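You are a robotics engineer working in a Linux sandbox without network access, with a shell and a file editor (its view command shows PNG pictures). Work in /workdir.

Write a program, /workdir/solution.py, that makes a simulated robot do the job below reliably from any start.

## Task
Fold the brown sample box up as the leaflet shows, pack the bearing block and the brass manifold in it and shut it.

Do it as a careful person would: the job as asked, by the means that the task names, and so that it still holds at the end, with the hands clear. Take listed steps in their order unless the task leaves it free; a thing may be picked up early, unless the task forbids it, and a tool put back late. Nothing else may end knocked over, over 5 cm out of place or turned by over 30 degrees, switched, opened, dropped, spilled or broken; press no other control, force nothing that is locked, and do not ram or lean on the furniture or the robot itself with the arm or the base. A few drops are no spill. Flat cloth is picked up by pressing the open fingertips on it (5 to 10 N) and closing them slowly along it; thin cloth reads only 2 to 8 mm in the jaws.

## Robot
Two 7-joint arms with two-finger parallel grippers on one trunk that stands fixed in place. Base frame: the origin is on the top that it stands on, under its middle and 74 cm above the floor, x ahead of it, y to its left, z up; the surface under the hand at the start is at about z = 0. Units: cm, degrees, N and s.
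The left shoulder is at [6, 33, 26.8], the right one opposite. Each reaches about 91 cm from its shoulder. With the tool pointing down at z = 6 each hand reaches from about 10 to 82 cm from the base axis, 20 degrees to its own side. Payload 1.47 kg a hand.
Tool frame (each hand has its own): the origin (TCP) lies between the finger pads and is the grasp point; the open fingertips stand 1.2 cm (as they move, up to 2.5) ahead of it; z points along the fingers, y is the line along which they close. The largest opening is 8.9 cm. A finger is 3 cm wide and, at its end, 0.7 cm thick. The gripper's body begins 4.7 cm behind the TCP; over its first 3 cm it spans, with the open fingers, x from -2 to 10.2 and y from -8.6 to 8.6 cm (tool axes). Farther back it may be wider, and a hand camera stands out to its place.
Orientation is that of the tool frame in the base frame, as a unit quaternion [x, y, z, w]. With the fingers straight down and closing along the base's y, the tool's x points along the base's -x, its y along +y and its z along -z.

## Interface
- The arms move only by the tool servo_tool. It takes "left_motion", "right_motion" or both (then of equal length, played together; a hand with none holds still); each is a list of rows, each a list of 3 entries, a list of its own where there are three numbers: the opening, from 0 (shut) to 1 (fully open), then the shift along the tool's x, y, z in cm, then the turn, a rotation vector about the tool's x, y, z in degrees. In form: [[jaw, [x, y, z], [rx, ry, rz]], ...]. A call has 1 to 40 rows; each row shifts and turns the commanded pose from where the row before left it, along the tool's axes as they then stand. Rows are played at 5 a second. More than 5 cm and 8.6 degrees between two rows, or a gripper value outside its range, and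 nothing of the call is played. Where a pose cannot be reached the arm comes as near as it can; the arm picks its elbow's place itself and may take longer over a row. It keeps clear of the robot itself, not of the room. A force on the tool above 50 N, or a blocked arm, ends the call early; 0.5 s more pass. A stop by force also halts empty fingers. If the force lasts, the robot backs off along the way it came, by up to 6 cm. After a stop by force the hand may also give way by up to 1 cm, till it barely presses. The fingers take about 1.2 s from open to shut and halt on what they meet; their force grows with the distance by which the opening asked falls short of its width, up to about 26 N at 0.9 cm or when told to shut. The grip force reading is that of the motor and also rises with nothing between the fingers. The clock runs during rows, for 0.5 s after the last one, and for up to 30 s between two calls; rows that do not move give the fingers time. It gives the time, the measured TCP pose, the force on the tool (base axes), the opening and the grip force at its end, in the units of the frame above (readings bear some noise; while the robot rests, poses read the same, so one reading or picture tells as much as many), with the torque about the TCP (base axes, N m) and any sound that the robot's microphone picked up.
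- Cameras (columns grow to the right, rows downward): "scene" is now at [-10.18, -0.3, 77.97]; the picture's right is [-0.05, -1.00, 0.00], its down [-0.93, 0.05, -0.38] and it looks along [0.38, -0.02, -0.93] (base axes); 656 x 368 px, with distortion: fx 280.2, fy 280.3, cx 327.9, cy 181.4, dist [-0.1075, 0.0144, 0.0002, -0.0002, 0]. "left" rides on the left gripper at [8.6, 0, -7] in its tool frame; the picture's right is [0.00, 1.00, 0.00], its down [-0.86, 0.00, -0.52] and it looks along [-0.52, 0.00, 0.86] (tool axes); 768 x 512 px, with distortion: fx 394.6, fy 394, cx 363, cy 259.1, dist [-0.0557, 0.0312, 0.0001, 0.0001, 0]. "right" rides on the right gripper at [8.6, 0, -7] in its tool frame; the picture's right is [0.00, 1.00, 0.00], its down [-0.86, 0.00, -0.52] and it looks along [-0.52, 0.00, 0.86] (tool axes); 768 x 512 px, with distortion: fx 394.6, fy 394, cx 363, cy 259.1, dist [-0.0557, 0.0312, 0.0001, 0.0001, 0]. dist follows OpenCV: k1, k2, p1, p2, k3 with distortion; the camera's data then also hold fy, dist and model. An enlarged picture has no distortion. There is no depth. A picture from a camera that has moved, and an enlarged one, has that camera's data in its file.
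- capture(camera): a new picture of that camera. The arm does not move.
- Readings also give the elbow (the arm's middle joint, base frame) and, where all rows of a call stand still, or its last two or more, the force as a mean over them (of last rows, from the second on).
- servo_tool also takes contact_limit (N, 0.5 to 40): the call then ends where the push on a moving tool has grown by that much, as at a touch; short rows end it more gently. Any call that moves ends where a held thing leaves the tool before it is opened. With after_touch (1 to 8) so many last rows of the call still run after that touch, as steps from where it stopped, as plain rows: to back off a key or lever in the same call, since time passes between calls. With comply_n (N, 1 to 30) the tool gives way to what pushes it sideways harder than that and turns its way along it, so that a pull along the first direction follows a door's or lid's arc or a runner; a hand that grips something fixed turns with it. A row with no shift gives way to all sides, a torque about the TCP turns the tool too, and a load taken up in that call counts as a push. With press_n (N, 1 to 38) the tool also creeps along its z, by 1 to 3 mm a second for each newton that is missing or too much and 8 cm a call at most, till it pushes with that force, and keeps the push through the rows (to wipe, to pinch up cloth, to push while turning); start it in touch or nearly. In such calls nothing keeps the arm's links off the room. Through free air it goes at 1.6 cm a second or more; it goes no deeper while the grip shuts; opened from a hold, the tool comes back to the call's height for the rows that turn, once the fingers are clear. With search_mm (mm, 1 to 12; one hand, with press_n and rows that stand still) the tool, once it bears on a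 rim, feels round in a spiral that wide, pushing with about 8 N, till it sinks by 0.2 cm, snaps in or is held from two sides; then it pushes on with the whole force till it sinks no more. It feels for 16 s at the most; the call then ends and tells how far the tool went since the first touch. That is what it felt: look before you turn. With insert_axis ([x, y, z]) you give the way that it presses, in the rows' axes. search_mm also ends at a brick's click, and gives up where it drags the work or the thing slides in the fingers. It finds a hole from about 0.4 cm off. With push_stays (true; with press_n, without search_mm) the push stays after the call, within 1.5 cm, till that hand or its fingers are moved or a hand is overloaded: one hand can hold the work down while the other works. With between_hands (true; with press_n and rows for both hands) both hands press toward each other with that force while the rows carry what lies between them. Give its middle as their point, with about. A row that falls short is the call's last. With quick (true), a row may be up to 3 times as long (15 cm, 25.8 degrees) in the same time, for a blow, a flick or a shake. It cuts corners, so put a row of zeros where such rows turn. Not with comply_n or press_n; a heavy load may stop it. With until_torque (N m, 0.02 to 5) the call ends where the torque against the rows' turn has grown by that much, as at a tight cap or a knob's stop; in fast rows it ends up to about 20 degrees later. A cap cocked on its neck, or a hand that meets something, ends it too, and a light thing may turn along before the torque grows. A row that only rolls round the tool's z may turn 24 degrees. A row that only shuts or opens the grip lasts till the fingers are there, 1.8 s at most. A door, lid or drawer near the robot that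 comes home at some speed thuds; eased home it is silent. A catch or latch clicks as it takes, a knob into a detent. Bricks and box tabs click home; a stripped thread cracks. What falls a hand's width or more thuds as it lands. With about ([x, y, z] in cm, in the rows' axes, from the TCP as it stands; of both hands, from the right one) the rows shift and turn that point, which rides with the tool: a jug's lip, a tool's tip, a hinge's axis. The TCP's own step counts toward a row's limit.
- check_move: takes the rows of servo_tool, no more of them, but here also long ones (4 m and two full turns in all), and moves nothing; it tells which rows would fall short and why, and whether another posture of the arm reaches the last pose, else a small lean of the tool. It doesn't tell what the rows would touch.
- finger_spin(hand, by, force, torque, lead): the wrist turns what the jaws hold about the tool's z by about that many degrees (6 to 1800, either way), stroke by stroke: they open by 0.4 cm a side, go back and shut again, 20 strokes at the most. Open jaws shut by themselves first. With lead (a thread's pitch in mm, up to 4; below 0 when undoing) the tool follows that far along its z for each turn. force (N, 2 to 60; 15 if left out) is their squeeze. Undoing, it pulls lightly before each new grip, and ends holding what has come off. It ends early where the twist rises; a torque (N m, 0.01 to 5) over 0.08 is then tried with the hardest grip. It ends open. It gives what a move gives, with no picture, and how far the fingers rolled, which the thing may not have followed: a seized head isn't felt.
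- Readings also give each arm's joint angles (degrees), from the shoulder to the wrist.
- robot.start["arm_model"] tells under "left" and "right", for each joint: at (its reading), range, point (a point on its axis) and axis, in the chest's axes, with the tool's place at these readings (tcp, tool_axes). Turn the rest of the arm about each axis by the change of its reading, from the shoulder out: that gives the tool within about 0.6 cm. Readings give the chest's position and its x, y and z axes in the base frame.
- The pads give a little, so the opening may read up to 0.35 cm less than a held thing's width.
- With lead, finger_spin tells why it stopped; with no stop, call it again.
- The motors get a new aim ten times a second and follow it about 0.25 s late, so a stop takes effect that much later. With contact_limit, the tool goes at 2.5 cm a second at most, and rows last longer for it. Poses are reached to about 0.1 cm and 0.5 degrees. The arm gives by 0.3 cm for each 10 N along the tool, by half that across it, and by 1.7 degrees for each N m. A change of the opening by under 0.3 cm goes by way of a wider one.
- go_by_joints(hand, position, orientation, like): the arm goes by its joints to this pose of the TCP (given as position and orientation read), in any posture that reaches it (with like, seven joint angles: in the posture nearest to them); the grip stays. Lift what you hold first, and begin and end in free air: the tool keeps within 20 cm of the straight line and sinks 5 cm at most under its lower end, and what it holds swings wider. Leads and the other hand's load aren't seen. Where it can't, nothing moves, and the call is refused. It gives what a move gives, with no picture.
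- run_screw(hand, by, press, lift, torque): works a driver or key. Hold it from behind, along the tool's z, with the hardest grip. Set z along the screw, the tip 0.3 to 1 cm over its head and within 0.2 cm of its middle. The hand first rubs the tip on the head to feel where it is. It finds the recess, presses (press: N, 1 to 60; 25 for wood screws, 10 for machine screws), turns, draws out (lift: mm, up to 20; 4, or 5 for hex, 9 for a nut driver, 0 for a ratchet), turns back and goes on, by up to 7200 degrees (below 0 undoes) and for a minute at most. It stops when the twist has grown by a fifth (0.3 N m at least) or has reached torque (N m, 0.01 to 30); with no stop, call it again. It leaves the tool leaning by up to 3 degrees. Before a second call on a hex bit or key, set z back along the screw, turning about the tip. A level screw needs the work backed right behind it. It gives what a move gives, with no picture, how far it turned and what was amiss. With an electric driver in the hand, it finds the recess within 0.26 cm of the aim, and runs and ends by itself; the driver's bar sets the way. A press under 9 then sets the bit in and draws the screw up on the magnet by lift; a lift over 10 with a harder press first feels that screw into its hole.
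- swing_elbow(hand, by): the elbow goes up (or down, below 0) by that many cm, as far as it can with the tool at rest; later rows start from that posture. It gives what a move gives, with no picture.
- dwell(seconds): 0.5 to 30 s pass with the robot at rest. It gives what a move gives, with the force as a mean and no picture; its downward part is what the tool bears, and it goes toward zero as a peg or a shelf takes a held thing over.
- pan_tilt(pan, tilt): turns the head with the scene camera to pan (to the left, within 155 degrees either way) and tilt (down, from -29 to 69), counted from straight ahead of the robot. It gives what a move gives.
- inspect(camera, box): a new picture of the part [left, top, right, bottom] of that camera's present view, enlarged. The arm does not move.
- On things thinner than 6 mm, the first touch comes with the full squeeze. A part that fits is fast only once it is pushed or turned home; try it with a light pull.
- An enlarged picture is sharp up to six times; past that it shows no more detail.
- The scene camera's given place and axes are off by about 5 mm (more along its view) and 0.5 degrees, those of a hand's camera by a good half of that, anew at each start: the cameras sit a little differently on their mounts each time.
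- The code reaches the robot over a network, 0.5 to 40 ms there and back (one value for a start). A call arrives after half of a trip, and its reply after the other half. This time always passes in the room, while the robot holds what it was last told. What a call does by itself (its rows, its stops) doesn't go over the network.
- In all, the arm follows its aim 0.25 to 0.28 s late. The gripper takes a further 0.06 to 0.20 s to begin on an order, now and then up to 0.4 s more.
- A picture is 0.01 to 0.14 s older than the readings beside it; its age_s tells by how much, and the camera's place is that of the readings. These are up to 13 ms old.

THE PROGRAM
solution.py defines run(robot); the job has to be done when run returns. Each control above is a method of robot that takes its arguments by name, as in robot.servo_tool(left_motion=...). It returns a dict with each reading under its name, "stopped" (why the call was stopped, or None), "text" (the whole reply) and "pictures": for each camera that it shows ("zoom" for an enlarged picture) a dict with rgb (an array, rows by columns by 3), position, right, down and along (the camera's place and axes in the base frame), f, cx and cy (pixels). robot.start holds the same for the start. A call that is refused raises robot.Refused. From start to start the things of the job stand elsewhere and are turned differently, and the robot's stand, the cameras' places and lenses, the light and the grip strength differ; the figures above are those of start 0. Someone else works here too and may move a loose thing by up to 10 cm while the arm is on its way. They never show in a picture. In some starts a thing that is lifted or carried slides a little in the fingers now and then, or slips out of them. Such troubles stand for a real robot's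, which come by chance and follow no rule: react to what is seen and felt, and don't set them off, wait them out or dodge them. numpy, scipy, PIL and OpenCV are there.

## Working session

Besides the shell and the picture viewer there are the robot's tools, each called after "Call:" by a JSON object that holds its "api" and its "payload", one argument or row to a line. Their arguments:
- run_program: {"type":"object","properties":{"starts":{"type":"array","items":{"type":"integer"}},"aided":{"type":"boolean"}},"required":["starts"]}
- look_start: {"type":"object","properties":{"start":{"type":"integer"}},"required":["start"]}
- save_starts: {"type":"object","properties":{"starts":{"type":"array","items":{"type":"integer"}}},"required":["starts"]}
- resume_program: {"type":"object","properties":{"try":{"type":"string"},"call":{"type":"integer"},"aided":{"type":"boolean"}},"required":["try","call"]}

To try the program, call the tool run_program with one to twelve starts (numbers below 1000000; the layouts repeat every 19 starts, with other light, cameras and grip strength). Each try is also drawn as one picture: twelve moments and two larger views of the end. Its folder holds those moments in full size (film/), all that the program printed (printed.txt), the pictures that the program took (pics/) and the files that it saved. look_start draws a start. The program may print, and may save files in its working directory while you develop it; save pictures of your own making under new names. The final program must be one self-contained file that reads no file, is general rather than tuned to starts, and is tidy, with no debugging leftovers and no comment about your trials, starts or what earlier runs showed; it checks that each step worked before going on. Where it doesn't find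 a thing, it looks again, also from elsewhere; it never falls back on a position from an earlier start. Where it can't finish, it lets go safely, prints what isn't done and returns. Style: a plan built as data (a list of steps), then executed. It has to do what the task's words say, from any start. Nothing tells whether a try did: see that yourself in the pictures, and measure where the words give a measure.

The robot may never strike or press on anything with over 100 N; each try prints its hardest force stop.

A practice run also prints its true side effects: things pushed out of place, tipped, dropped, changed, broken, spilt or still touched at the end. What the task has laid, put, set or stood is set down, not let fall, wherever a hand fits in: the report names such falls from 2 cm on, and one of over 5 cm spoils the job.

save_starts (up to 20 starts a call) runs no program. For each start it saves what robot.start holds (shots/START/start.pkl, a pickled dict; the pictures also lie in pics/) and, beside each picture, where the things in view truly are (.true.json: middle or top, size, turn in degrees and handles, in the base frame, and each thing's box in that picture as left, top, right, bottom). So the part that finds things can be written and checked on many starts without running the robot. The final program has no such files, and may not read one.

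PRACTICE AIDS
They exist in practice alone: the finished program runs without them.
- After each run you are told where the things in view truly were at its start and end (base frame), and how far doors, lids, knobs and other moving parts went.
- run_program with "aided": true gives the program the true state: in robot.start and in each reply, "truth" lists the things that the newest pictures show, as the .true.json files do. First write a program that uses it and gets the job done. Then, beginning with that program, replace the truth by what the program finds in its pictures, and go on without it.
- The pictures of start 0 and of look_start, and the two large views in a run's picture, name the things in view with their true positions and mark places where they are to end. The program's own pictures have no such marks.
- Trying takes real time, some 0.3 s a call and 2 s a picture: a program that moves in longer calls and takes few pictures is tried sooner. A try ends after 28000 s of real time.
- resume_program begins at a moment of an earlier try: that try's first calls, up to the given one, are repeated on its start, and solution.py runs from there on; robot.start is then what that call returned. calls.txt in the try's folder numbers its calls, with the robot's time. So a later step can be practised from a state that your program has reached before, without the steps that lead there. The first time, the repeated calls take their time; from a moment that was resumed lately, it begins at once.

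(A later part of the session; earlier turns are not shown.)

```bash
cd /workdir; ls; wc -l src/*.py; ls dev; ls tries 2>/dev/null | tail -20
```

```text
dev
pics
runs
shots
solution.py
src
start0
v
   186 src/a_geom.py
   299 src/b_vision.py
   240 src/c_arm.py
   157 src/d_table.py
   328 src/e_moves.py
   462 src/f_fold.py
   205 src/g_job.py
    20 src/x1.py
    37 src/x2.py
    29 src/x3.py
    31 src/x4.py
    65 src/z_dev.py
  2059 total
build.py
casts.py
drags.py
dry.py
dryall.sh
e1.py
e10.py
e11.py
e12.py
e13.py
e14.py
e15.py
e16.py
e17.py
e18.py
e19.py
e2.py
e20.py
e3.py
e4.py
e5.py
e6.py
e7.py
e8.py
e9.py
kin0.py
lg.sh
lib0.py
lib1.py
lifts.py
mk.sh
pr.sh
prim.py
prim2.py
sheet.py
st.py
sub.py
survey_sheet.py
t.py
t2.py
t3.py
t4.py
touch.py
tr.sh
tv1.py
tv2.py
tv3.py
tv4.py
tv5.py
tv6.py
tv7.py
tv8.py
vis.py
vlib.py
```

```bash
cd /workdir; cat src/a_geom.py; cat src/c_arm.py
```

```text
"""Folds the sample box as its leaflet shows, packs the bearing block and the manifold, and shuts it.

Units are cm, degrees and N. The box frame has its origin on the table under the middle of the box's
bottom, y toward the lid and x toward the side wall that is far from the robot while the box is folded.
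The job is the list PLAN at the end of this file.
"""
import re
from collections import namedtuple
from itertools import product

import cv2
import numpy as np
from scipy.ndimage import maximum_filter1d
from scipy.optimize import least_squares
from scipy.spatial import ConvexHull
from scipy.spatial.transform import Rotation


class Trouble(Exception):
    """A step did not go as meant."""


class NoWay(Trouble):
    """No clear way was found for a move."""


# ---------------------------------------------------------------- geometry

X, Y, Z = np.eye(3)
OPEN = 8.89                      # widest opening of the jaws
TIP = np.array([0, 0, 2.45])     # end of the shut fingers, in the tool frame
WRIST = 24.7                     # from the TCP back to the wrist's joint
SHOULDER = 13                    # room that an arm needs round its shoulder and upper arm
FINGER_END = 0.65                # thickness of a finger at its end
CAMERA = np.array([8.6, 0, -7])  # a hand's camera, in the tool frame
CAMERA_PITCH = 31.1              # angle between that camera and the fingers

Pose = namedtuple('Pose', 'p R opening', defaults=[None])


def sind(a):
    return np.sin(np.radians(a))


def cosd(a):
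    return np.cos(np.radians(a))


def wrap(a, period=360):
    return (a + period / 2) % period - period / 2


def unit(v):
    return np.asarray(v, float) / np.linalg.norm(v)


def heading(azimuth):
    return np.array([cosd(azimuth), sind(azimuth), 0])


def azimuth(v):
    return np.degrees(np.arctan2(v[1], v[0]))


def turn(axis, angle):
    return Rotation.from_rotvec(unit(axis) * np.radians(angle)).as_matrix()


def tool_axes(z, x):
    z = unit(z)
    x = unit(x - z * (x @ z))
    return np.column_stack([x, np.cross(z, x), z])


def down(camera, lean=0, toward=0):
    """Fingers down, the camera on the side of one azimuth, the wrist leaning toward another."""
    return turn(heading(toward + 90), lean) @ tool_axes(-Z, heading(camera))


def finger_reach(opening):
    """How far the fingertips stand ahead of the TCP."""
    return np.sqrt(5.5 ** 2 - (0.49 * opening - 0.81) ** 2) - 3.0


def pad_end(R, side, opening):
    """In the tool frame, the end of the pad of the finger that lies toward side."""
    return np.array([0, np.sign(R[:, 1] @ side) * opening / 2, finger_reach(opening)])


def between(a, b, count):
    """Evenly spaced values after a, up to and with b."""
    return np.linspace(a, b, count + 1)[1:]


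def raised(pose, height):
    return pose._replace(p=np.r_[pose.p[:2], max(height, pose.p[2])])


def backed(pose, distance):
    return pose._replace(p=pose.p - distance * pose.R[:, 2])


def divide(way, step, swivel):
    """The way after its first pose, as poses that lie no more than a step and a swivel apart."""
    last, poses = way[0], []
    for pose in way[1:]:
        opening = last.opening if pose.opening is None else pose.opening
        spin = Rotation.from_matrix(last.R.T @ pose.R).as_rotvec()
        rows = max(np.linalg.norm(pose.p - last.p) / step, np.degrees(np.linalg.norm(spin)) / swivel)
        for part in between(0, 1, max(1, int(np.ceil(rows - 1e-6)))):
            R = last.R @ Rotation.from_rotvec(spin * part).as_matrix()
            poses.append(Pose(last.p + part * (pose.p - last.p), R, opening))
        last = poses[-1]
    return poses


def through(keys, count):
    """Rows of values that run evenly through the key rows, count of them from each to the next."""
    return [row for a, b in zip(keys, keys[1:]) for row in between(a, b, count)]


class Place(namedtuple('Place', 'x y yaw')):
    """A frame that lies on the table."""

    @property
    def origin(self):
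        return np.array([self.x, self.y, 0.0])

    @property
    def axes(self):
        c, s = cosd(self.yaw), sind(self.yaw)
        return np.array([[c, -s, 0], [s, c, 0], [0, 0, 1]])

    def world(self, points):
        return np.asarray(points, float) @ self.axes.T + self.origin

    def local(self, points):
        return (np.asarray(points, float) - self.origin) @ self.axes

    def tool(self, point, R, tool_point=TIP, opening=None):
        """The pose that brings a point of the tool, turned as R, to a point of this frame."""
        R = self.axes @ R
        return Pose(self.world(point) - R @ tool_point, R, opening)

    def toward(self, other, part):
        return Place(self.x + part * (other.x - self.x), self.y + part * (other.y - self.y),
                     self.yaw + part * wrap(other.yaw - self.yaw))

    def moved(self, x, y, yaw=0):
        return Place(*self.world((x, y, 0))[:2], self.yaw + yaw)

    def near(self, other, distance, angle):
        return self.distance(other) < distance and abs(wrap(self.yaw - other.yaw)) < angle

    def distance(self, other):
        return np.hypot(self.x - other.x, self.y - other.y)

    def around(self, distance):
        return self.x - distance, self.x + distance, self.y - distance, self.y + distance


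BASE = Place(0, 0, 0)


def rectangle(x0, x1, y0, y1):
    return [(x0, y0), (x1, y0), (x1, y1), (x0, y1)]


def at_height(points, z):
    return np.array([(x, y, z) for x, y in points], float)


def footprint(corners, grid, margin=0.0):
    """Which points of the grid lie under these convex parts, or within a margin of them."""
    covered = np.zeros(grid.shape[:-1], bool)
    for part in corners:
        sides = ConvexHull(part[:, :2], qhull_options='QJ').equations
        covered |= (grid[..., :2] @ sides[:, :2].T + sides[:, 2]).max(axis=-1) < margin
    return covered


def grid_of(x0, x1, y0, y1, pitch):
    x, y = np.meshgrid(np.arange(x0, x1, pitch), np.arange(y0, y1, pitch), indexing='ij')
    return np.dstack([x, y, 0 * x])


# ---------------------------------------------------------------- arms

class Linkage:
    """The joints of one arm, to tell beforehand where it reaches and what it would touch."""

    def __init__(self, model, chest):
        self.zero = np.array(model['at'])
        self.low, self.high = np.array(model['range']).T + [[3], [-3]]
        self.points = np.array(model['point']) + chest
        self.axes = np.array([unit(axis) for axis in model['axis']])
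        self.tcp = np.array(model['tcp']) + chest
        self.tool = Rotation.from_matrix(np.array(model['tool_axes']).T).as_matrix()
        self.shoulder, self.foot = self.points[1], self.points[0] * [1, 1, 0]

    def forward(self, joints):
        """The tool's pose, and a point and the direction of each joint's axis."""
        turns = Rotation.from_rotvec(self.axes * np.radians(joints - self.zero)[:, None]).as_matrix()
        R, shift, points, axes = np.eye(3), np.zeros(3), np.empty((7, 3)), np.empty((7, 3))
        for i in range(7):
            points[i], axes[i] = R @ self.points[i] + shift, R @ self.axes[i]
            R = R @ turns[i]
            shift = points[i] - R @ self.points[i]
        return Pose(R @ self.tcp + shift, R @ self.tool), points, axes

    def solve(self, pose, joints):
        """Joint angles near the given ones that reach the pose, or None."""
        for count in range(30):
            now, points, axes = self.forward(joints)
            miss = np.r_[pose.p - now.p, 20 * Rotation.from_matrix(pose.R @ now.R.T).as_rotvec()]
            if np.linalg.norm(miss) < 0.05:
                return joints
            jacobian = np.vstack([np.cross(axes, now.p - points).T, 20 * axes.T])
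            elbow_up = np.eye(7)[2] * np.radians(np.clip(-joints[2], -10, 10)) * (count < 3)
            step = np.degrees(elbow_up + jacobian.T @ np.linalg.solve(jacobian @ jacobian.T + 2 * np.eye(6), miss - jacobian @ elbow_up))
            joints = np.clip(joints + step * min(1, 25 / np.abs(step).max()), self.low, self.high)
        return None

    def bearing(self, pose):
        """The angle of the first joint at which the arm faces its wrist."""
        return self.axes[0][2] * azimuth(pose.p - WRIST * pose.R[:, 2] - self.foot)

    def posture(self, pose):
        """Joint angles that reach the pose with the elbow up, or None."""
        seed = np.array([self.bearing(pose), -10, 0, 120, 0, 70, 0])
        found = [self.solve(pose, seed + np.r_[np.zeros(6), roll]) for roll in (-120, 0, 120)]
        found = [joints for joints in found if joints is not None and abs(joints[2]) < 35]
        return min(found, key=lambda joints: np.abs(joints - seed)[:6].sum(), default=None)

    def follow(self, poses, joints):
        """The joint angles all along the poses, starting from these, or None where the arm would have to twist or cramp."""
        along = []
        for pose in poses:
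            joints = None if joints is None else self.solve(pose, joints)
            if joints is None or np.linalg.norm(pose.p - WRIST * pose.R[:, 2] - self.shoulder) < 21:
                return None
            if abs(joints[2]) > 60 or abs(wrap(joints[0] - self.bearing(pose))) > 60 or abs(joints[6]) > 170:
                return None
            along.append(joints)
        return along

    def balls(self, joints, opening):
        """Balls (x, y, z, radius) that cover the hand and the forearm."""
        pose, points, _ = self.forward(joints)
        hand = [(-3.3, 0, -10, 2.6), (5, 0, -9, 2.5), (9, 0, -8.2, 2.8)]
        hand += [(0, 0, z, 4.7) for z in (-16, -21, -25)]
        for side in (-1, 1):
            hand += [(x, side * (opening / 2 + 0.5), z, 0.8) for x in (-0.8, 0.8) for z in (1.3, -0.5)]
            hand += [(0, side * (3.4 + 0.4 * opening), -5.4, 1.7), (0, side * 2.2, -7.5, 3), (0, side * 2.2, -11.5, 3.2)]
        hand = np.array(hand)
        hand[:, :3] = hand[:, :3] @ pose.R.T + pose.p
        forearm = np.linspace(points[5], points[3], 6)[:4]
        return np.vstack([hand, np.c_[forearm, np.full(4, 5.0)]])


class Rig:
    """The robot and its newest readings."""

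    def __init__(self, robot):
        self.robot = robot
        self.readings = robot.start
        self.heard = ''
        self.left, self.right = self.hands = Hand(self, 'left'), Hand(self, 'right')

    def call(self, control, **arguments):
        try:
            self.readings = getattr(self.robot, control)(**arguments)
        except self.robot.Refused as refusal:
            raise Trouble(f'{control} was refused: {refusal}')
        self.heard += self.readings.get('heard') or ''
        note(self.readings)  #D
        if self.readings['stopped']:
            for hand in self.hands:
                hand.take_aim_from_readings()
        return self.readings['stopped']

    def play(self, ways, step=4.5, swivel=8.0, rest=0, carrying=False, at_best=False, **options):
        """Moves the hands together along their ways. Returns whether a touch or their reach ended that early."""
        ways = {hand: divide([hand.aim, *way], step, swivel) for hand, way in ways.items()}
        count = max(len(way) for way in ways.values()) + rest
        for hand, way in ways.items():
            way += (way[-1:] or [hand.aim]) * (count - len(way))
        while any(ways.values()):
            aims = {hand: [hand.aim] for hand in self.hands}
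            rows = {f'{hand.name}_motion': [hand.row_to(pose) for pose in way[:40]] for hand, way in ways.items()}
            stopped = self.call('servo_tool', **rows, **options)
            if 'out of reach' in self.readings['text']:
                for hand in ways:
                    hand.take_aim_from_readings()
                if not at_best:
                    raise Trouble('a pose was out of reach')
                return True
            if stopped and 'left the tool' in stopped:
                if carrying:
                    raise Trouble('what was held slipped from the fingers')
                row = re.search(r'row (\d+)', self.readings['text'])
                aims.update({hand: way[int(row.group(1)) if row else 1:] or way[-1:] for hand, way in ways.items()})
                return self.play(aims, step + 0.1, swivel + 0.1, **options)
            if stopped and 'contact_limit' in options:
                return True
            if stopped:
                raise Trouble(stopped)
            ways = {hand: way[40:] for hand, way in ways.items()}
        return False


class Hand:
    """One arm with its gripper; aim is the pose that it was last told, and astray whether a stop has made that unsure."""

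    def __init__(self, rig, name):
        self.rig, self.name = rig, name
        self.side = 1 if name == 'left' else -1
        self.arm = Linkage(rig.readings['arm_model'][name], np.array(rig.readings['chest position']))
        self.aim = self.pose._replace(opening=min(OPEN, self.width))
        self.loaded, self.astray = False, True

    def reading(self, what):
        return np.array(self.rig.readings[f'{self.name}_{what}'], float)

    @property
    def other(self):
        return self.rig.right if self is self.rig.left else self.rig.left

    @property
    def pose(self):
        return Pose(self.reading('position'), Rotation.from_quat(self.reading('orientation')).as_matrix())

    @property
    def width(self):
        return float(self.reading('gripper_width'))

    @property
    def force(self):
        return self.reading('mean force' if f'{self.name}_mean force' in self.rig.readings else 'contact_force')

    def at(self, tool_point):
        return self.pose.p + self.pose.R @ tool_point

    def kept_off(self, pose):
        """The pose, moved outward where the wrist would be too near the arm's own foot."""
        outward = (pose.p - WRIST * pose.R[:, 2] - self.arm.foot) * (1, 1, 0)
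        return pose._replace(p=pose.p + max(0, 26 - np.linalg.norm(outward)) * unit(outward))

    def take_aim_from_readings(self):
        self.aim, self.astray = self.pose._replace(opening=self.aim.opening), True

    def row_to(self, pose):
        last, self.aim = self.aim, pose
        return [float(np.clip(pose.opening / OPEN, 0, 1)), (last.R.T @ (pose.p - last.p)).tolist(),
                np.degrees(Rotation.from_matrix(last.R.T @ pose.R).as_rotvec()).tolist()]

    def move(self, *way, **options):
        return self.rig.play({self: way}, **options)

    def shift(self, by, **options):
        return self.move(self.aim._replace(p=self.aim.p + by), **options)

    def grip(self, opening):
        self.move(self.aim._replace(opening=opening))
        if opening > self.width + 0.5:
            self.move(rest=4)

    def travel(self, pose, height=37):
        """Goes to a pose in free air by way of a height that clears what stands on the table, and keeps the elbow up."""
        if np.linalg.norm(self.aim.p - pose.p) < 2 and np.trace(self.aim.R.T @ pose.R) > 2.99:
            return
        risen, above = raised(self.aim, height), raised(pose, height)
        if self.astray:
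            self.move(risen, at_best=True)
            self.go_by_joints(self.aim, self.reading('joint angles'))
        if abs(self.reading('joint angles')[2]) > 35:
            self.move(risen, at_best=True)
            self.rig.call('swing_elbow', hand=self.name, by=30)
            show(self, 'elbow')  #D
        if self.arm.follow(divide([self.aim, risen, above, pose], 8, 20), self.reading('joint angles')):
            self.move(risen, above, pose)
            return
        risen, above = raised(risen, 37), raised(above, 37)
        joints = self.arm.posture(above)
        if joints is None:
            raise Trouble(f'the {self.name} arm does not reach {pose.p.round()}')
        self.move(risen, at_best=True)
        log('   by joints', self.name, self.reading('joint angles').round(), joints.round())  #D
        self.go_by_joints(above, joints)
        self.move(pose)

    def centre_elbow(self):
        joints = self.arm.posture(self.aim)
        if joints is not None and np.abs(joints - self.reading('joint angles')).max() < 60:
            self.go_by_joints(self.aim, joints)

    def go_by_joints(self, pose, joints):
        stopped = self.rig.call('go_by_joints', hand=self.name, position=pose.p.tolist(),
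                                orientation=Rotation.from_matrix(pose.R).as_quat().tolist(), like=joints.tolist())
        if stopped:
            raise Trouble(stopped)
        self.aim, self.astray = pose._replace(opening=self.aim.opening), False

    def let_go(self):
        """Sets down what the hand carries, frees what it grips and draws back."""
        if self.loaded and self.width > 1:
            self.shift(-self.aim.p[2] * Z, step=0.5, contact_limit=5)
        self.loaded = False
        if self.width > self.aim.opening + 0.15:
            self.grip(min(OPEN, self.width + 2))
        if self.aim.p[2] < 24 and self.move(backed(self.aim, 6), raised(backed(self.aim, 6), 24), step=3, at_best=True):
            into_the_open = unit((self.arm.foot + 40 * X - self.aim.p) * (1, 1, 0))
            self.move(raised(self.aim._replace(p=self.aim.p + 14 * into_the_open), 24), step=3, at_best=True)

    def bear_down(self, newtons):
        """Presses straight down, without pushing sideways, on what the fingertips touch."""
        for _ in range(9):
            miss = newtons * Z - self.force
            if abs(miss[2]) < 3 and np.hypot(*miss[:2]) < 2.5:
                return
            self.shift(np.clip(-miss * [0.04, 0.04, 0.022], -0.3, 0.3), step=0.3, rest=3)
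            show(self, 'bear')  #D
        if self.force[2] < 0.7 * newtons:
            raise Trouble(f'the {self.name} hand found nothing to press on')
```

```bash
cd /workdir; cat src/b_vision.py; cat src/d_table.py
```

```text
# ---------------------------------------------------------------- the things

Panel = namedtuple('Panel', 'outline parent hinge out', defaults=[None, (0, 0), 0])


class Shape:
    """Flat convex panels of one colour. Each hinges on its parent and lies toward the azimuth out when flat."""

    def __init__(self, colour, panels, low, high, grain, period=360):
        self.colour, self.panels, self.grain, self.period = colour, panels, grain, period
        self.corners, self.rims, self.within, self.without = {}, {}, {}, {}
        for name, panel in panels.items():
            self.corners[name] = np.vstack([at_height(panel.outline, z) for z in (low, high)])
            ends = at_height(panel.outline, 0)
            rim = [(a + part * (b - a), unit(b - a)) for a, b in zip(ends, np.roll(ends, 1, axis=0))
                   for part in np.linspace(0, 1, int(np.linalg.norm(b - a) / (0.7 * grain)) + 2)[1:-1]]
            points, along = np.array(rim).transpose(1, 0, 2)
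            self.rims[name] = np.stack([points + low * Z, points + high * Z, points + low * Z + 0.1 * along], axis=1)
            outward = np.cross(along, Z)
            outward *= grain * np.sign(((points - ends.mean(axis=0)) * outward).sum(axis=1, keepdims=True))
            self.within[name] = np.vstack([points - outward + z * Z for z in (low, high)])
            self.without[name] = np.vstack([points + 1.3 * outward + z * Z for z in (low, high)])
        for name, points in self.without.items():
            self.without[name] = points[~footprint(self.corners.values(), points, grain / 2)]

    def posed(self, parts, place, angles):
        """Points given for each flat panel, where they lie with the hinges at these angles."""
        frames = {None: (place.axes, place.origin)}
        for name, panel in self.panels.items():
            R, shift = frames[panel.parent]
            if angles.get(name):
                hinge, swing = np.r_[panel.hinge, CARD / 2], turn(heading(panel.out - 90), angles[name])
                R, shift = R @ swing, shift + R @ (hinge - swing @ hinge)
            frames[name] = R, shift
        return [parts[name] @ frames[name][0].T + frames[name][1] for name in parts]


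class Thing:
    """A shape where it was last seen; home is where it was first found, and lost whether it may since have gone elsewhere.

    A thing that has fallen from the fingers may lie on its side, which is another shape.
    """

    def __init__(self, name, shape, angles=(), place=None, on_side=None):
        self.name, self.shape, self.angles = name, shape, dict(angles)
        self.place = self.home = place
        self.ways_up = [shape, on_side] if on_side else [shape]
        self.lost = self.fallen = False

    @property
    def height(self):
        return np.vstack(self.corners(BASE))[:, 2].max()

    def corners(self, place=None):
        return self.shape.posed(self.shape.corners, place or self.place, self.angles)

    def swept(self, to):
        """Points whose hull covers the thing on its straight way to a place."""
        return np.vstack([part for share in (0, 0.33, 0.67, 1) for part in self.corners(self.place.toward(to, share))])

    def rim(self, place=None, angles=None):
        return np.vstack(self.shape.posed(self.shape.rims, place or self.place, angles or self.angles))


def blank_panels():
    panels = {
        'bottom': Panel(rectangle(-8.65, 8.65, -8.15, 8.15), None, (0, 8.15), -90),
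        'front': Panel(rectangle(-8.45, 8.45, -13.7, -8.15), 'bottom', (0, -8.15), -90),
        'strip': Panel(rectangle(-8.35, 8.35, -14.4, -13.7), 'front', (0, -13.7), -90),
        'inner': Panel([(-7.95, -19.6), (7.95, -19.6), (8.3, -14.4), (-8.3, -14.4)], 'strip', (0, -14.4), -90),
        'back': Panel(rectangle(-8.1, 8.1, 8.15, 13.7), None, (0, 8.15), 90),
        'lid': Panel(rectangle(-8.2, 8.2, 13.7, 28.9), 'back', (0, 13.7), 90),
        'flap': Panel([(-7.55, 28.9), (7.55, 28.9), (6.4, 33.4), (-6.4, 33.4)], 'lid', (0, 28.9), 90)}
    ear = np.array([(8.8, 7.85), (13.75, 7.85), (13.75, 12), (12.75, 13.9), (8.8, 13.9)])
    wing = np.array([(8.2, 14.4), (10.2, 15.3), (11.9, 17.3), (12.65, 19.5), (12.65, 26.4), (8.2, 28.1)])
    for side, s in (('far', 1), ('near', -1)):
        panels[f'{side} wall'] = Panel(rectangle(8.65 * s, 13.9 * s, -8.1, 8.1), 'bottom', (8.65 * s, 0), 90 - 90 * s)
        panels[f'{side} tab'] = Panel(rectangle(3.1 * s, 6.3 * s, -19.9, -17.5), 'inner')
        panels[f'{side} wing'] = Panel(wing * (s, 1), 'lid', (8.2 * s, 0), 90 - 90 * s)
        for end, e in (('back', 1), ('front', -1)):
            panels[f'{side} {end} ear'] = Panel(ear * (s, e), f'{side} wall', (0, 7.85 * e), 90 * e)
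    return panels


def brick(colour, length, width, low, high, grain=0.5):
    return Shape(colour, {'body': Panel(rectangle(-length / 2, length / 2, -width / 2, width / 2))}, low, high, grain, 180)


CARD = 0.3
AGREED = 0.7                     # share of a silhouette that has to agree with the views
BLANK = Shape('card', blank_panels(), 0, CARD, 1.1)
BLOCK, BLOCK_ON_SIDE = brick('pale', 8.4, 4.4, 0, 1.7), brick('pale', 8.4, 1.7, 0, 4.4)
MANIFOLD, MANIFOLD_ON_SIDE = brick('pale', 6.0, 3.2, 0, 1.7), brick('pale', 6.0, 1.7, 0, 3.2)
STAPLER = brick('red', 13.8, 3.4, 3.4, 4.9, 0.6)
RAIL = brick('blue', 1.0, 100, 0, 8, 1.0)
LEAFLET = Shape('pale', {'foot': Panel(rectangle(-9.5, 9.7, -21, 21)),
                         'board': Panel(rectangle(-9.5, 21, -21, 21), 'foot', (-9.5, 0))}, 0, CARD, 1.4)
POST = brick('pale', 10, 9, 0, 70, 5)
FOOT = Shape('pale', {'body': Panel([7 * heading(azimuth)[:2] for azimuth in range(0, 360, 45)])}, 0, 20, 3)


# ---------------------------------------------------------------- seeing

def ramp(value, zero, one):
    return np.clip((value - zero) / (one - zero), 0, 1)


def sample(image, pixels):
    u, v = (np.float32(np.atleast_2d(pixels[..., i])) for i in (0, 1))
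    return cv2.remap(image, u, v, cv2.INTER_LINEAR).reshape(pixels.shape[:-1])


class Camera:
    """What is learnt of a camera: the table's tint in it, and how it sits on its mount (shift and turn)."""

    def __init__(self, name):
        self.name, self.tint, self.mount = name, None, np.zeros(6)
        self.trust = 0.2 if name == 'scene' else 1.0

    def slack(self, shape):
        """How far an edge may lie from where it is expected."""
        return 0.25 if self.mount.any() else max(0.25, 0.55 * shape.grain)


class View:
    """One picture. For each colour, its score is 1 where that shows, -1 on its background and 0 where neither does."""

    def __init__(self, camera, picture):
        self.camera, self.position = camera, np.array(picture['position'])
        self.axes = np.column_stack([picture['right'], picture['down'], picture['along']])
        self.focal, self.centre = np.array([picture['f'], picture['fy']]), np.array([picture['cx'], picture['cy']])
        self.distortion = picture['dist'][:2]
        rgb = cv2.GaussianBlur(np.float32(picture['rgb']), (0, 0), 0.7)
        logs, light = np.log(rgb + 4), rgb[..., 1]
        tints = logs[..., ::2] - logs[..., 1:2]
        if camera.tint is None:
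            camera.tint = self.table_tint(tints)
        red, blue = np.float32(tints - camera.tint).transpose(2, 0, 1)
        lit = ramp(rgb.max(axis=2), 35, 50)
        ground = lit * ramp(np.hypot(np.maximum(red, 0), blue), 0.13, 0.05)
        table = ground * ramp(red, -0.14, -0.08)
        brownish = lit * ramp(np.abs(blue + 0.55 * np.maximum(red, 0) + 0.03), 0.16, 0.11) * ramp(light, 240, 220)
        glare = ramp(light / (np.vdot(light, table) + 1e4) * (table.sum() + 70), 1.5, 1.7)
        crimson = lit * ramp(red, 0.5, 0.7) * ramp(blue, -0.3, -0.2)
        steel = lit * ramp(blue - 0.7 * red, 0.06, 0.12) * ramp(blue, 0.05, 0.1)
        others = np.maximum.reduce([ground, brownish * (1 - glare), crimson, steel])
        self.scores = {'card': brownish * (2 * ramp(red, 0.05, 0.29) - 1), 'red': 2 * crimson - 1, 'blue': steel - ground,
                       'pale': ramp(light, 45, 70) * (1 - others) - others, 'table': table}

    def table_tint(self, tints):
        """The table is the greenest of the large surfaces before the robot."""
        pixels = self.project(grid_of(5, 50, -35, 45, 1))
        seen = np.dstack([sample(tints[..., i].copy(), pixels) for i in (0, 1)])
        seen = seen[(seen[..., 0] > -0.58) & (seen[..., 0] < -0.1)]
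        tint = np.median(seen[np.abs(seen[:, 0] - np.percentile(seen[:, 0], 25)) < 0.05], axis=0)
        return np.median(seen[np.linalg.norm(seen - tint, axis=1) < 0.08], axis=0)

    def project(self, points, mount=None):
        mount = self.camera.mount if mount is None else mount
        local = (points - self.position) @ (self.axes @ Rotation.from_rotvec(np.radians(mount[3:])).as_matrix()) - mount[:3]
        flat = np.clip(local[..., :2] / np.maximum(local[..., 2:], 0.5), -4, 4)
        radius = np.minimum((flat ** 2).sum(axis=-1, keepdims=True), 2.5)
        return flat * (1 + radius * (self.distortion[0] + radius * self.distortion[1])) * self.focal + self.centre

    def cover(self, rims):
        """Which pixels these panels would fill."""
        mask = np.zeros(self.scores['card'].shape, np.float32)
        for rim in rims:
            cv2.fillConvexPoly(mask, cv2.convexHull(np.int32(16 * self.project(rim.reshape(-1, 3)))), 1, shift=4)
        return mask

    def silhouette(self, thing, angles=None):
        shape, angles = thing.shape, angles or thing.angles
        rims = shape.posed(shape.rims, thing.place, angles)
        corners = shape.posed(shape.corners, thing.place, angles)
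        return self.cover(np.vstack([rim[:, :2].reshape(-1, 3), ends]) for rim, ends in zip(rims, corners))

    def edges(self, thing, reach):
        """For the points of the thing's rim that lie on its silhouette, the edge found within reach of each."""
        rim = thing.rim()
        size = (rim[:, 0] - self.position) @ self.axes[:, 2] / self.focal[0]
        slit = 2 * int(np.clip(0.45 / np.median(size), 1, 10)) + 1
        mask = cv2.morphologyEx(self.silhouette(thing), cv2.MORPH_CLOSE, np.ones((slit, slit)))
        low, high, ahead = self.project(rim).transpose(1, 0, 2)
        normal = (ahead - low)[:, ::-1] * (1, -1)
        normal /= np.linalg.norm(normal, axis=1, keepdims=True) + 1e-9
        middle, spare = (low + high) / 2, np.abs(((high - low) * normal).sum(axis=1, keepdims=True)) / 2 + 2
        outward = sample(mask, middle - spare * normal) - sample(mask, middle + spare * normal)
        normal *= np.sign(outward)[:, None]
        face = np.int32(((high - low) * normal).sum(axis=1) > 0)
        pixel = np.where(face[:, None], high, low)
        inside = ((pixel > 6) & (pixel < np.array(mask.shape[::-1]) - 6)).all(axis=1)
        index = np.flatnonzero((np.abs(outward) > 0.9) & inside)
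        if len(index) == 0:
            return Edges(index, index, np.zeros((0, 2)), np.zeros((0, 2)), np.zeros(0), 0, 0)
        face, pixel, normal, size = face[index], pixel[index], normal[index], size[index]
        span = int(np.clip(reach / np.median(size), 2, 50))
        steps = np.arange(-span - 3, span + 4)
        profile = sample(self.scores[thing.shape.colour], pixel[:, None] + steps[:, None] * normal[:, None])
        window = np.lib.stride_tricks.sliding_window_view(profile, 7, axis=1)
        step = window[..., :2].mean(axis=2) - window[..., 5:].mean(axis=2)
        best = (step - 0.4 * np.abs(steps[3:-3]) / span).argmax(axis=1)
        rows = np.arange(len(index))
        offset = best - span + window[rows, best, 1:6].sum(axis=1) / 2
        found = step[rows, best] > 1.3
        right = found & (np.abs(offset) * size < self.camera.slack(thing.shape) + size)
        wrong = ~right & ((profile[:, 0] < -0.5) | (profile[:, -1] > 0.5))
        return Edges(index[found], face[found], (pixel + offset[:, None] * normal)[found], normal[found],
                     size[found], right.sum(), wrong.sum())


Edges = namedtuple('Edges', 'index face pixel normal size right wrong')


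def fit(thing, views, hinges=(), cameras=(), reaches=(1.5, 0.8, 0.4)):
    """Lays the thing's silhouette on the edges in the views by its place, these hinges and these cameras' mounts.

    Returns the share of the silhouette that agrees with the views, 0 if too little of it shows.
    """
    def unpack(values):
        mounts = dict(zip(cameras, values[3 + len(hinges):].reshape(-1, 6)))
        return Place(*values[:3]), {**thing.angles, **dict(zip(hinges, values[3:]))}, mounts

    def misses(values):
        place, angles, mounts = unpack(values)
        rim = thing.rim(place, angles)
        return np.concatenate([(values - prior) * stiffness] + [
            ((view.project(rim[e.index, e.face], mounts.get(view.camera)) - e.pixel) * e.normal).sum(axis=1)
            * e.size * view.camera.trust for view, e in zip(views, edges)])

    values = np.concatenate([thing.place, [thing.angles.get(name, 0) for name in hinges]] + [c.mount for c in cameras])
    stiffness = np.r_[0.05, 0.05, 0.02, np.full(len(hinges), 0.004), np.full(6 * len(cameras), 0.3)]
    prior = np.r_[values[:3 + len(hinges)], np.zeros(6 * len(cameras))]
    for reach in reaches:
        edges = [view.edges(thing, reach) for view in views]
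        values = least_squares(misses, values, loss='soft_l1', f_scale=0.08, x_scale=0.05 / np.minimum(stiffness, 0.05), max_nfev=6).x
        values[3:3 + len(hinges)] = values[3:3 + len(hinges)].clip(-25, 120)
        thing.place, thing.angles, mounts = unpack(values)
        for camera, mount in mounts.items():
            camera.mount = mount
    edges = [view.edges(thing, view.camera.slack(thing.shape) + 0.15) for view in views]
    right, wrong = (sum(getattr(e, count) * view.camera.trust for view, e in zip(views, edges)) for count in ('right', 'wrong'))
    return right / (right + wrong) if sum(e.right for e in edges) >= min(30, 0.4 * len(thing.rim())) else 0


def guess_angles(thing, views, changes):
    """Makes that change of the hinges' angles, if any, with which the silhouette covers the thing's colour best."""
    def cover(angles):
        return (sum(np.vdot(view.silhouette(thing, angles), view.scores[thing.shape.colour]) for view in views)
                - 2 * sum(abs(angle - thing.angles.get(hinge, 0)) for hinge, angle in angles.items()))
    thing.angles = max([{**thing.angles, **change} for change in ({}, *changes)], key=cover)


def search(thing, views, area, yaws, hidden=()):
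    """The likeliest places in the area (x0, x1, y0, y1): a view shows the thing's colour there and its background around."""
    shape = thing.shape
    body, ring = (np.vstack(shape.posed(points, BASE, thing.angles)) for points in (shape.within, shape.without))
    pick = np.random.default_rng(0).permutation
    body, ring = pick(body)[:80], pick(ring)[:80]
    points, weights = np.vstack([body, ring]), np.r_[np.full(len(body), 1 / len(body)), np.full(len(ring), -1 / len(ring))]
    levels, pitch = np.round(points[:, 2].clip(0) / 0.85) * 0.85, shape.grain
    pad = int(np.linalg.norm(points, axis=1).max() / pitch) + 2
    grid = grid_of(area[0] - pad * pitch, area[1] + pad * pitch, area[2] - pad * pitch, area[3] + pad * pitch, pitch)
    rows, columns = np.array(grid.shape[:2]) - 2 * pad
    found = []
    for view in views:
        score = view.scores[shape.colour].copy()
        for other in hidden:
            score[cv2.dilate(view.silhouette(other), np.ones((5, 5))) > 0] = 0
        plans = {z: sample(score, view.project(grid + z * Z)) for z in set(levels)}
        for yaw in yaws:
            total = np.zeros((rows, columns), np.float32)
            cells = np.int32(np.round(Place(0, 0, yaw).world(points)[:, :2] / pitch)) + pad
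            for (i, j), z, weight in zip(cells, levels, np.float32(weights)):
                total += weight * plans[z][i:i + rows, j:j + columns]
            i, j = np.unravel_index(total.argmax(), total.shape)
            found.append((total[i, j] + 0.2 * view.camera.trust, Place(*grid[i + pad, j + pad, :2], yaw), view))
    best = []
    for score, place, view in sorted(found, key=lambda entry: -entry[0]):
        if score > 0.6 and not any(view is seen_in and place.near(other, 3, 20) for _, other, seen_in in best):
            best.append((score, place, view))
    return best[:5]


def find(thing, views, area, yaws, hidden=(), hinges=()):
    """Searches for the thing and fits it. Returns whether it was found; if not, it stays where it was."""
    yaw, angles, fits = (thing.place or BASE).yaw, thing.angles, [(0, thing.shape, thing.place, thing.angles)]
    for shape in thing.ways_up if thing.fallen else [thing.shape]:
        thing.shape, thing.angles = shape, angles
        for score, place, view in search(thing, views, area, yaws, hidden):
            thing.place, thing.angles = place._replace(yaw=yaw + wrap(place.yaw - yaw, shape.period)), angles
            share = fit(thing, [view], hinges, reaches=shape.grain * np.array([2.5, 2, 1.5, 0.8]))
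            if share > AGREED:
                fits.append((share + score / 2, shape, thing.place, thing.angles))
                if thing.fallen: log('      way', thing.ways_up.index(shape), view.camera.name, '%.2f %.2f' % (share, score), np.array(thing.place))  #D
    merit, thing.shape, thing.place, thing.angles = max(fits, key=lambda entry: entry[0])
    return merit > 0


# ---------------------------------------------------------------- the table

LOOKOUTS = [(33, 42, 56), (60, 17, 54), (44, 58, 50), (28, 18, 56)]    # of the left camera; the right one's are mirrored
REACHED = (-10, 72, -70, 75)                                           # the area that is searched


class Table:
    """What is known of the table and of the things on it."""

    def __init__(self, rig):
        self.rig = rig
        self.cameras = {name: Camera(name) for name in ('scene', 'left', 'right')}
        self.leaflet, self.rail, self.box = Thing('leaflet', LEAFLET, {'board': 60}), Thing('rail', RAIL), Thing('box', BLANK)
        self.loose = (Thing('stapler', STAPLER), Thing('bearing block', BLOCK, on_side=BLOCK_ON_SIDE),
                      Thing('manifold', MANIFOLD, on_side=MANIFOLD_ON_SIDE))
        self.stapler, self.block, self.manifold = self.loose
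        self.things = [self.leaflet, self.rail, self.box, *self.loose]
        feet = [Thing('foot', FOOT, place=Place(*hand.arm.foot[:2], 0)) for hand in rig.hands]
        self.stand, self.feet = [Thing('post', POST, place=BASE), *feet], [Thing('foot of the post', FOOT, place=BASE), *feet]
        self.grid = grid_of(-20, 80, -80, 100, 1)
        self.bare = np.zeros(self.grid.shape[:2], bool)

    def views(self, *names):
        replies = {name: self.rig.robot.capture(camera=name) for name in names}
        for name in names: keep(replies[name], name)  #D
        views = [View(self.cameras[name], reply['pictures'][name]) for name, reply in replies.items()]
        for view in views:
            self.bare |= sample(view.scores['table'], view.project(self.grid)) > 0.7
        return views

    def look_out(self, hand, lookout=LOOKOUTS[0]):
        """Lifts the hand out of the way, its camera looking straight down."""
        R = down(0) @ turn(Y, CAMERA_PITCH)
        hand.travel(BASE.tool(np.multiply(lookout, (1, hand.side, 1)), R, CAMERA, 0))

    def survey(self, wanted, at_least=1):
        """Finds these things, looking from more places for as long as one of them is missing."""
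        views, missing = [], [thing for thing in self.things if thing in wanted]
        for count, lookout in enumerate(LOOKOUTS, 1):
            for hand in sorted(self.rig.hands, key=lambda hand: hand.side * hand.aim.p[1]):
                self.look_out(hand, lookout)
            views += self.views('left', 'right', 'scene') if count == 1 else self.views('left', 'right')
            for thing in missing[:] if count >= at_least else []:
                yaws = range(-75, 76, 4) if thing in (self.leaflet, self.rail) else range(0, thing.shape.period, 8)
                area = thing.place.around(25) if thing.fallen and count < 3 else REACHED
                if find(thing, views, area, yaws, self.hiding(thing, missing)):
                    if thing is self.leaflet:
                        fit(thing, views, cameras=[self.cameras['scene']], reaches=(2.5, 1.5, 0.8, 0.4))
                    elif thing not in self.loose:
                        fit(thing, views)
                    thing.home, thing.lost = thing.home or thing.place, False
                    missing.remove(thing)
                    told(thing)  #D
            if not missing:
                break
        for thing in (self.leaflet, self.box, *self.loose):
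            if thing.place:
                self.bare |= footprint(thing.corners(), self.grid, 2)
        if missing:
            raise Trouble('could not find the ' + ' and the '.join(thing.name for thing in missing))

    def hiding(self, thing, missing=()):
        """The things that could be taken for this one."""
        others = [self.leaflet, self.block, self.manifold] if thing in self.loose else []
        return self.feet + [other for other in others if other.place and other not in (thing, *missing)]

    def follow(self, thing, views, hinges=()):
        """Fits the thing near where it was last seen. Returns whether it was found there."""
        place, angles, thing.lost = thing.place, thing.angles, True
        share = fit(thing, views, hinges, reaches=(1.2, 0.7, 0.4))
        if share < 0.8 or (thing in self.loose and (thing.fallen or not thing.place.near(place, 1, 10))):
            thing.place, thing.angles = place, angles
            yaws = place.yaw + (np.arange(-90, 90, 10) if thing in self.loose else np.arange(-40, 41, 4))
            if not find(thing, views, place.around(14), yaws, self.hiding(thing), hinges):
                log('   LOST', thing.name, '%.2f' % share)  #D
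                return False
            fit(thing, views, hinges, reaches=(0.7, 0.4))
        told(thing, share)  #D
        thing.lost = False
        return True

    def floor_at(self, place):
        return CARD * footprint(self.box.corners(), place.origin)

    def unseen(self, points):
        """How many square cm under these points' hull are not known to be bare."""
        return (footprint([points], self.grid) & ~self.bare).sum()

    def room_before(self, place):
        """How far ahead the table is free for folding with the leaflet at this place."""
        x, y, z = self.leaflet.rim(place)[:, 0].T
        return (x - 0.58 * z)[(y > -32) & (y < 22) & (z < 9)].min(initial=50)

    def place_of(self, station):
        return Place(min(station.x, self.room_before(self.leaflet.place) - station.room), station.y, 0)

    def solids(self, *but, also=()):
        """The sides of the convex parts of all things but these, and where each part's sides begin."""
        parts = list(also)
        for thing in self.things + self.stand:
            if thing not in but and thing.place:
                corners = thing.corners()
                parts += [np.vstack([corners[0], corners[0] * (1, 1, 0)])] if len(corners) == 1 else corners
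        if self.leaflet not in but:
            parts.append(self.leaflet.place.world([(x, y, z) for y in (-13, 13) for x, z in ((-9.5, 0), (9.7, 0), (5, 25))]))
        sides = [ConvexHull(part).equations for part in parts]
        return np.vstack(sides), np.cumsum([0] + [len(part) for part in sides[:-1]])

    def clearances(self, hand, poses, solids, load=()):
        """How near the arm, and balls given in its tool frame, come to the solids at each pose; -inf if out of reach."""
        postures = hand.arm.follow(poses, hand.arm.posture(poses[0]))
        if postures is None:
            return np.full(len(poses), -np.inf)
        balls = np.array([[*hand.arm.balls(joints, pose.opening), *(np.r_[pose.p + pose.R @ ball[:3], ball[3]] for ball in load)]
                          for joints, pose in zip(postures, poses)])
        off_shoulder = balls[..., :3] - hand.other.arm.shoulder
        off_shoulder[..., 2] -= off_shoulder[..., 2].clip(0, 20)
        return (np.minimum(gaps(balls[..., :3], solids), np.linalg.norm(off_shoulder, axis=2) - SHOULDER) - balls[..., 3]).min(axis=1)

    def clearance(self, hand, way, solids, load=()):
        return self.clearances(hand, way[:1] + divide(way, 5, 20), solids, load).min()

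    def spots(self, thing, zones, margin, turns=(0,)):
        """The places on the bare table where the thing keeps a margin to all zones, a choice with the nearest first."""
        room = cv2.distanceTransform(np.uint8(self.bare & ~footprint(zones, self.grid)), cv2.DIST_L2, 5)
        spots = []
        for yaw in thing.place.yaw + np.array(turns):
            outline = np.unique(np.int32(np.round(thing.rim(Place(0, 0, yaw))[::3, 0, :2])), axis=0)
            least = np.min([np.roll(room, -offset, axis=(0, 1)) for offset in outline], axis=0)
            spots += [Place(x, y, yaw) for x, y, _ in self.grid[::2, ::2][least[::2, ::2] > margin]]
        chosen = []
        for spot in sorted(spots, key=lambda spot: spot.distance(thing.place) + 0.05 * abs(spot.yaw - thing.place.yaw)):
            if len(chosen) < 30 and not any(spot.near(other, 5, 1) for other in chosen):
                chosen.append(spot)
        return chosen


def gaps(points, solids):
    """How far each point lies at least from the nearest of the solids; below 0 inside one."""
    sides, starts = solids
    return np.maximum.reduceat(points @ sides[:, :3].T + sides[:, 3], starts, axis=-1).min(axis=-1)


def first_clear(options, what, wanted=1.0, least=-0.2):
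    """Of (clearance, choice) pairs, the first choice that leaves the wanted room, else the roomiest."""
    best = least, None
    for clearance, choice in options:
        if clearance > wanted:
            return choice
        if clearance > best[0]:
            best = clearance, choice
    if best[1] is None:
        raise NoWay(f'found no way to {what}')
    log('   tight %.2f to' % best[0], what)  #D
    return best[1]
```

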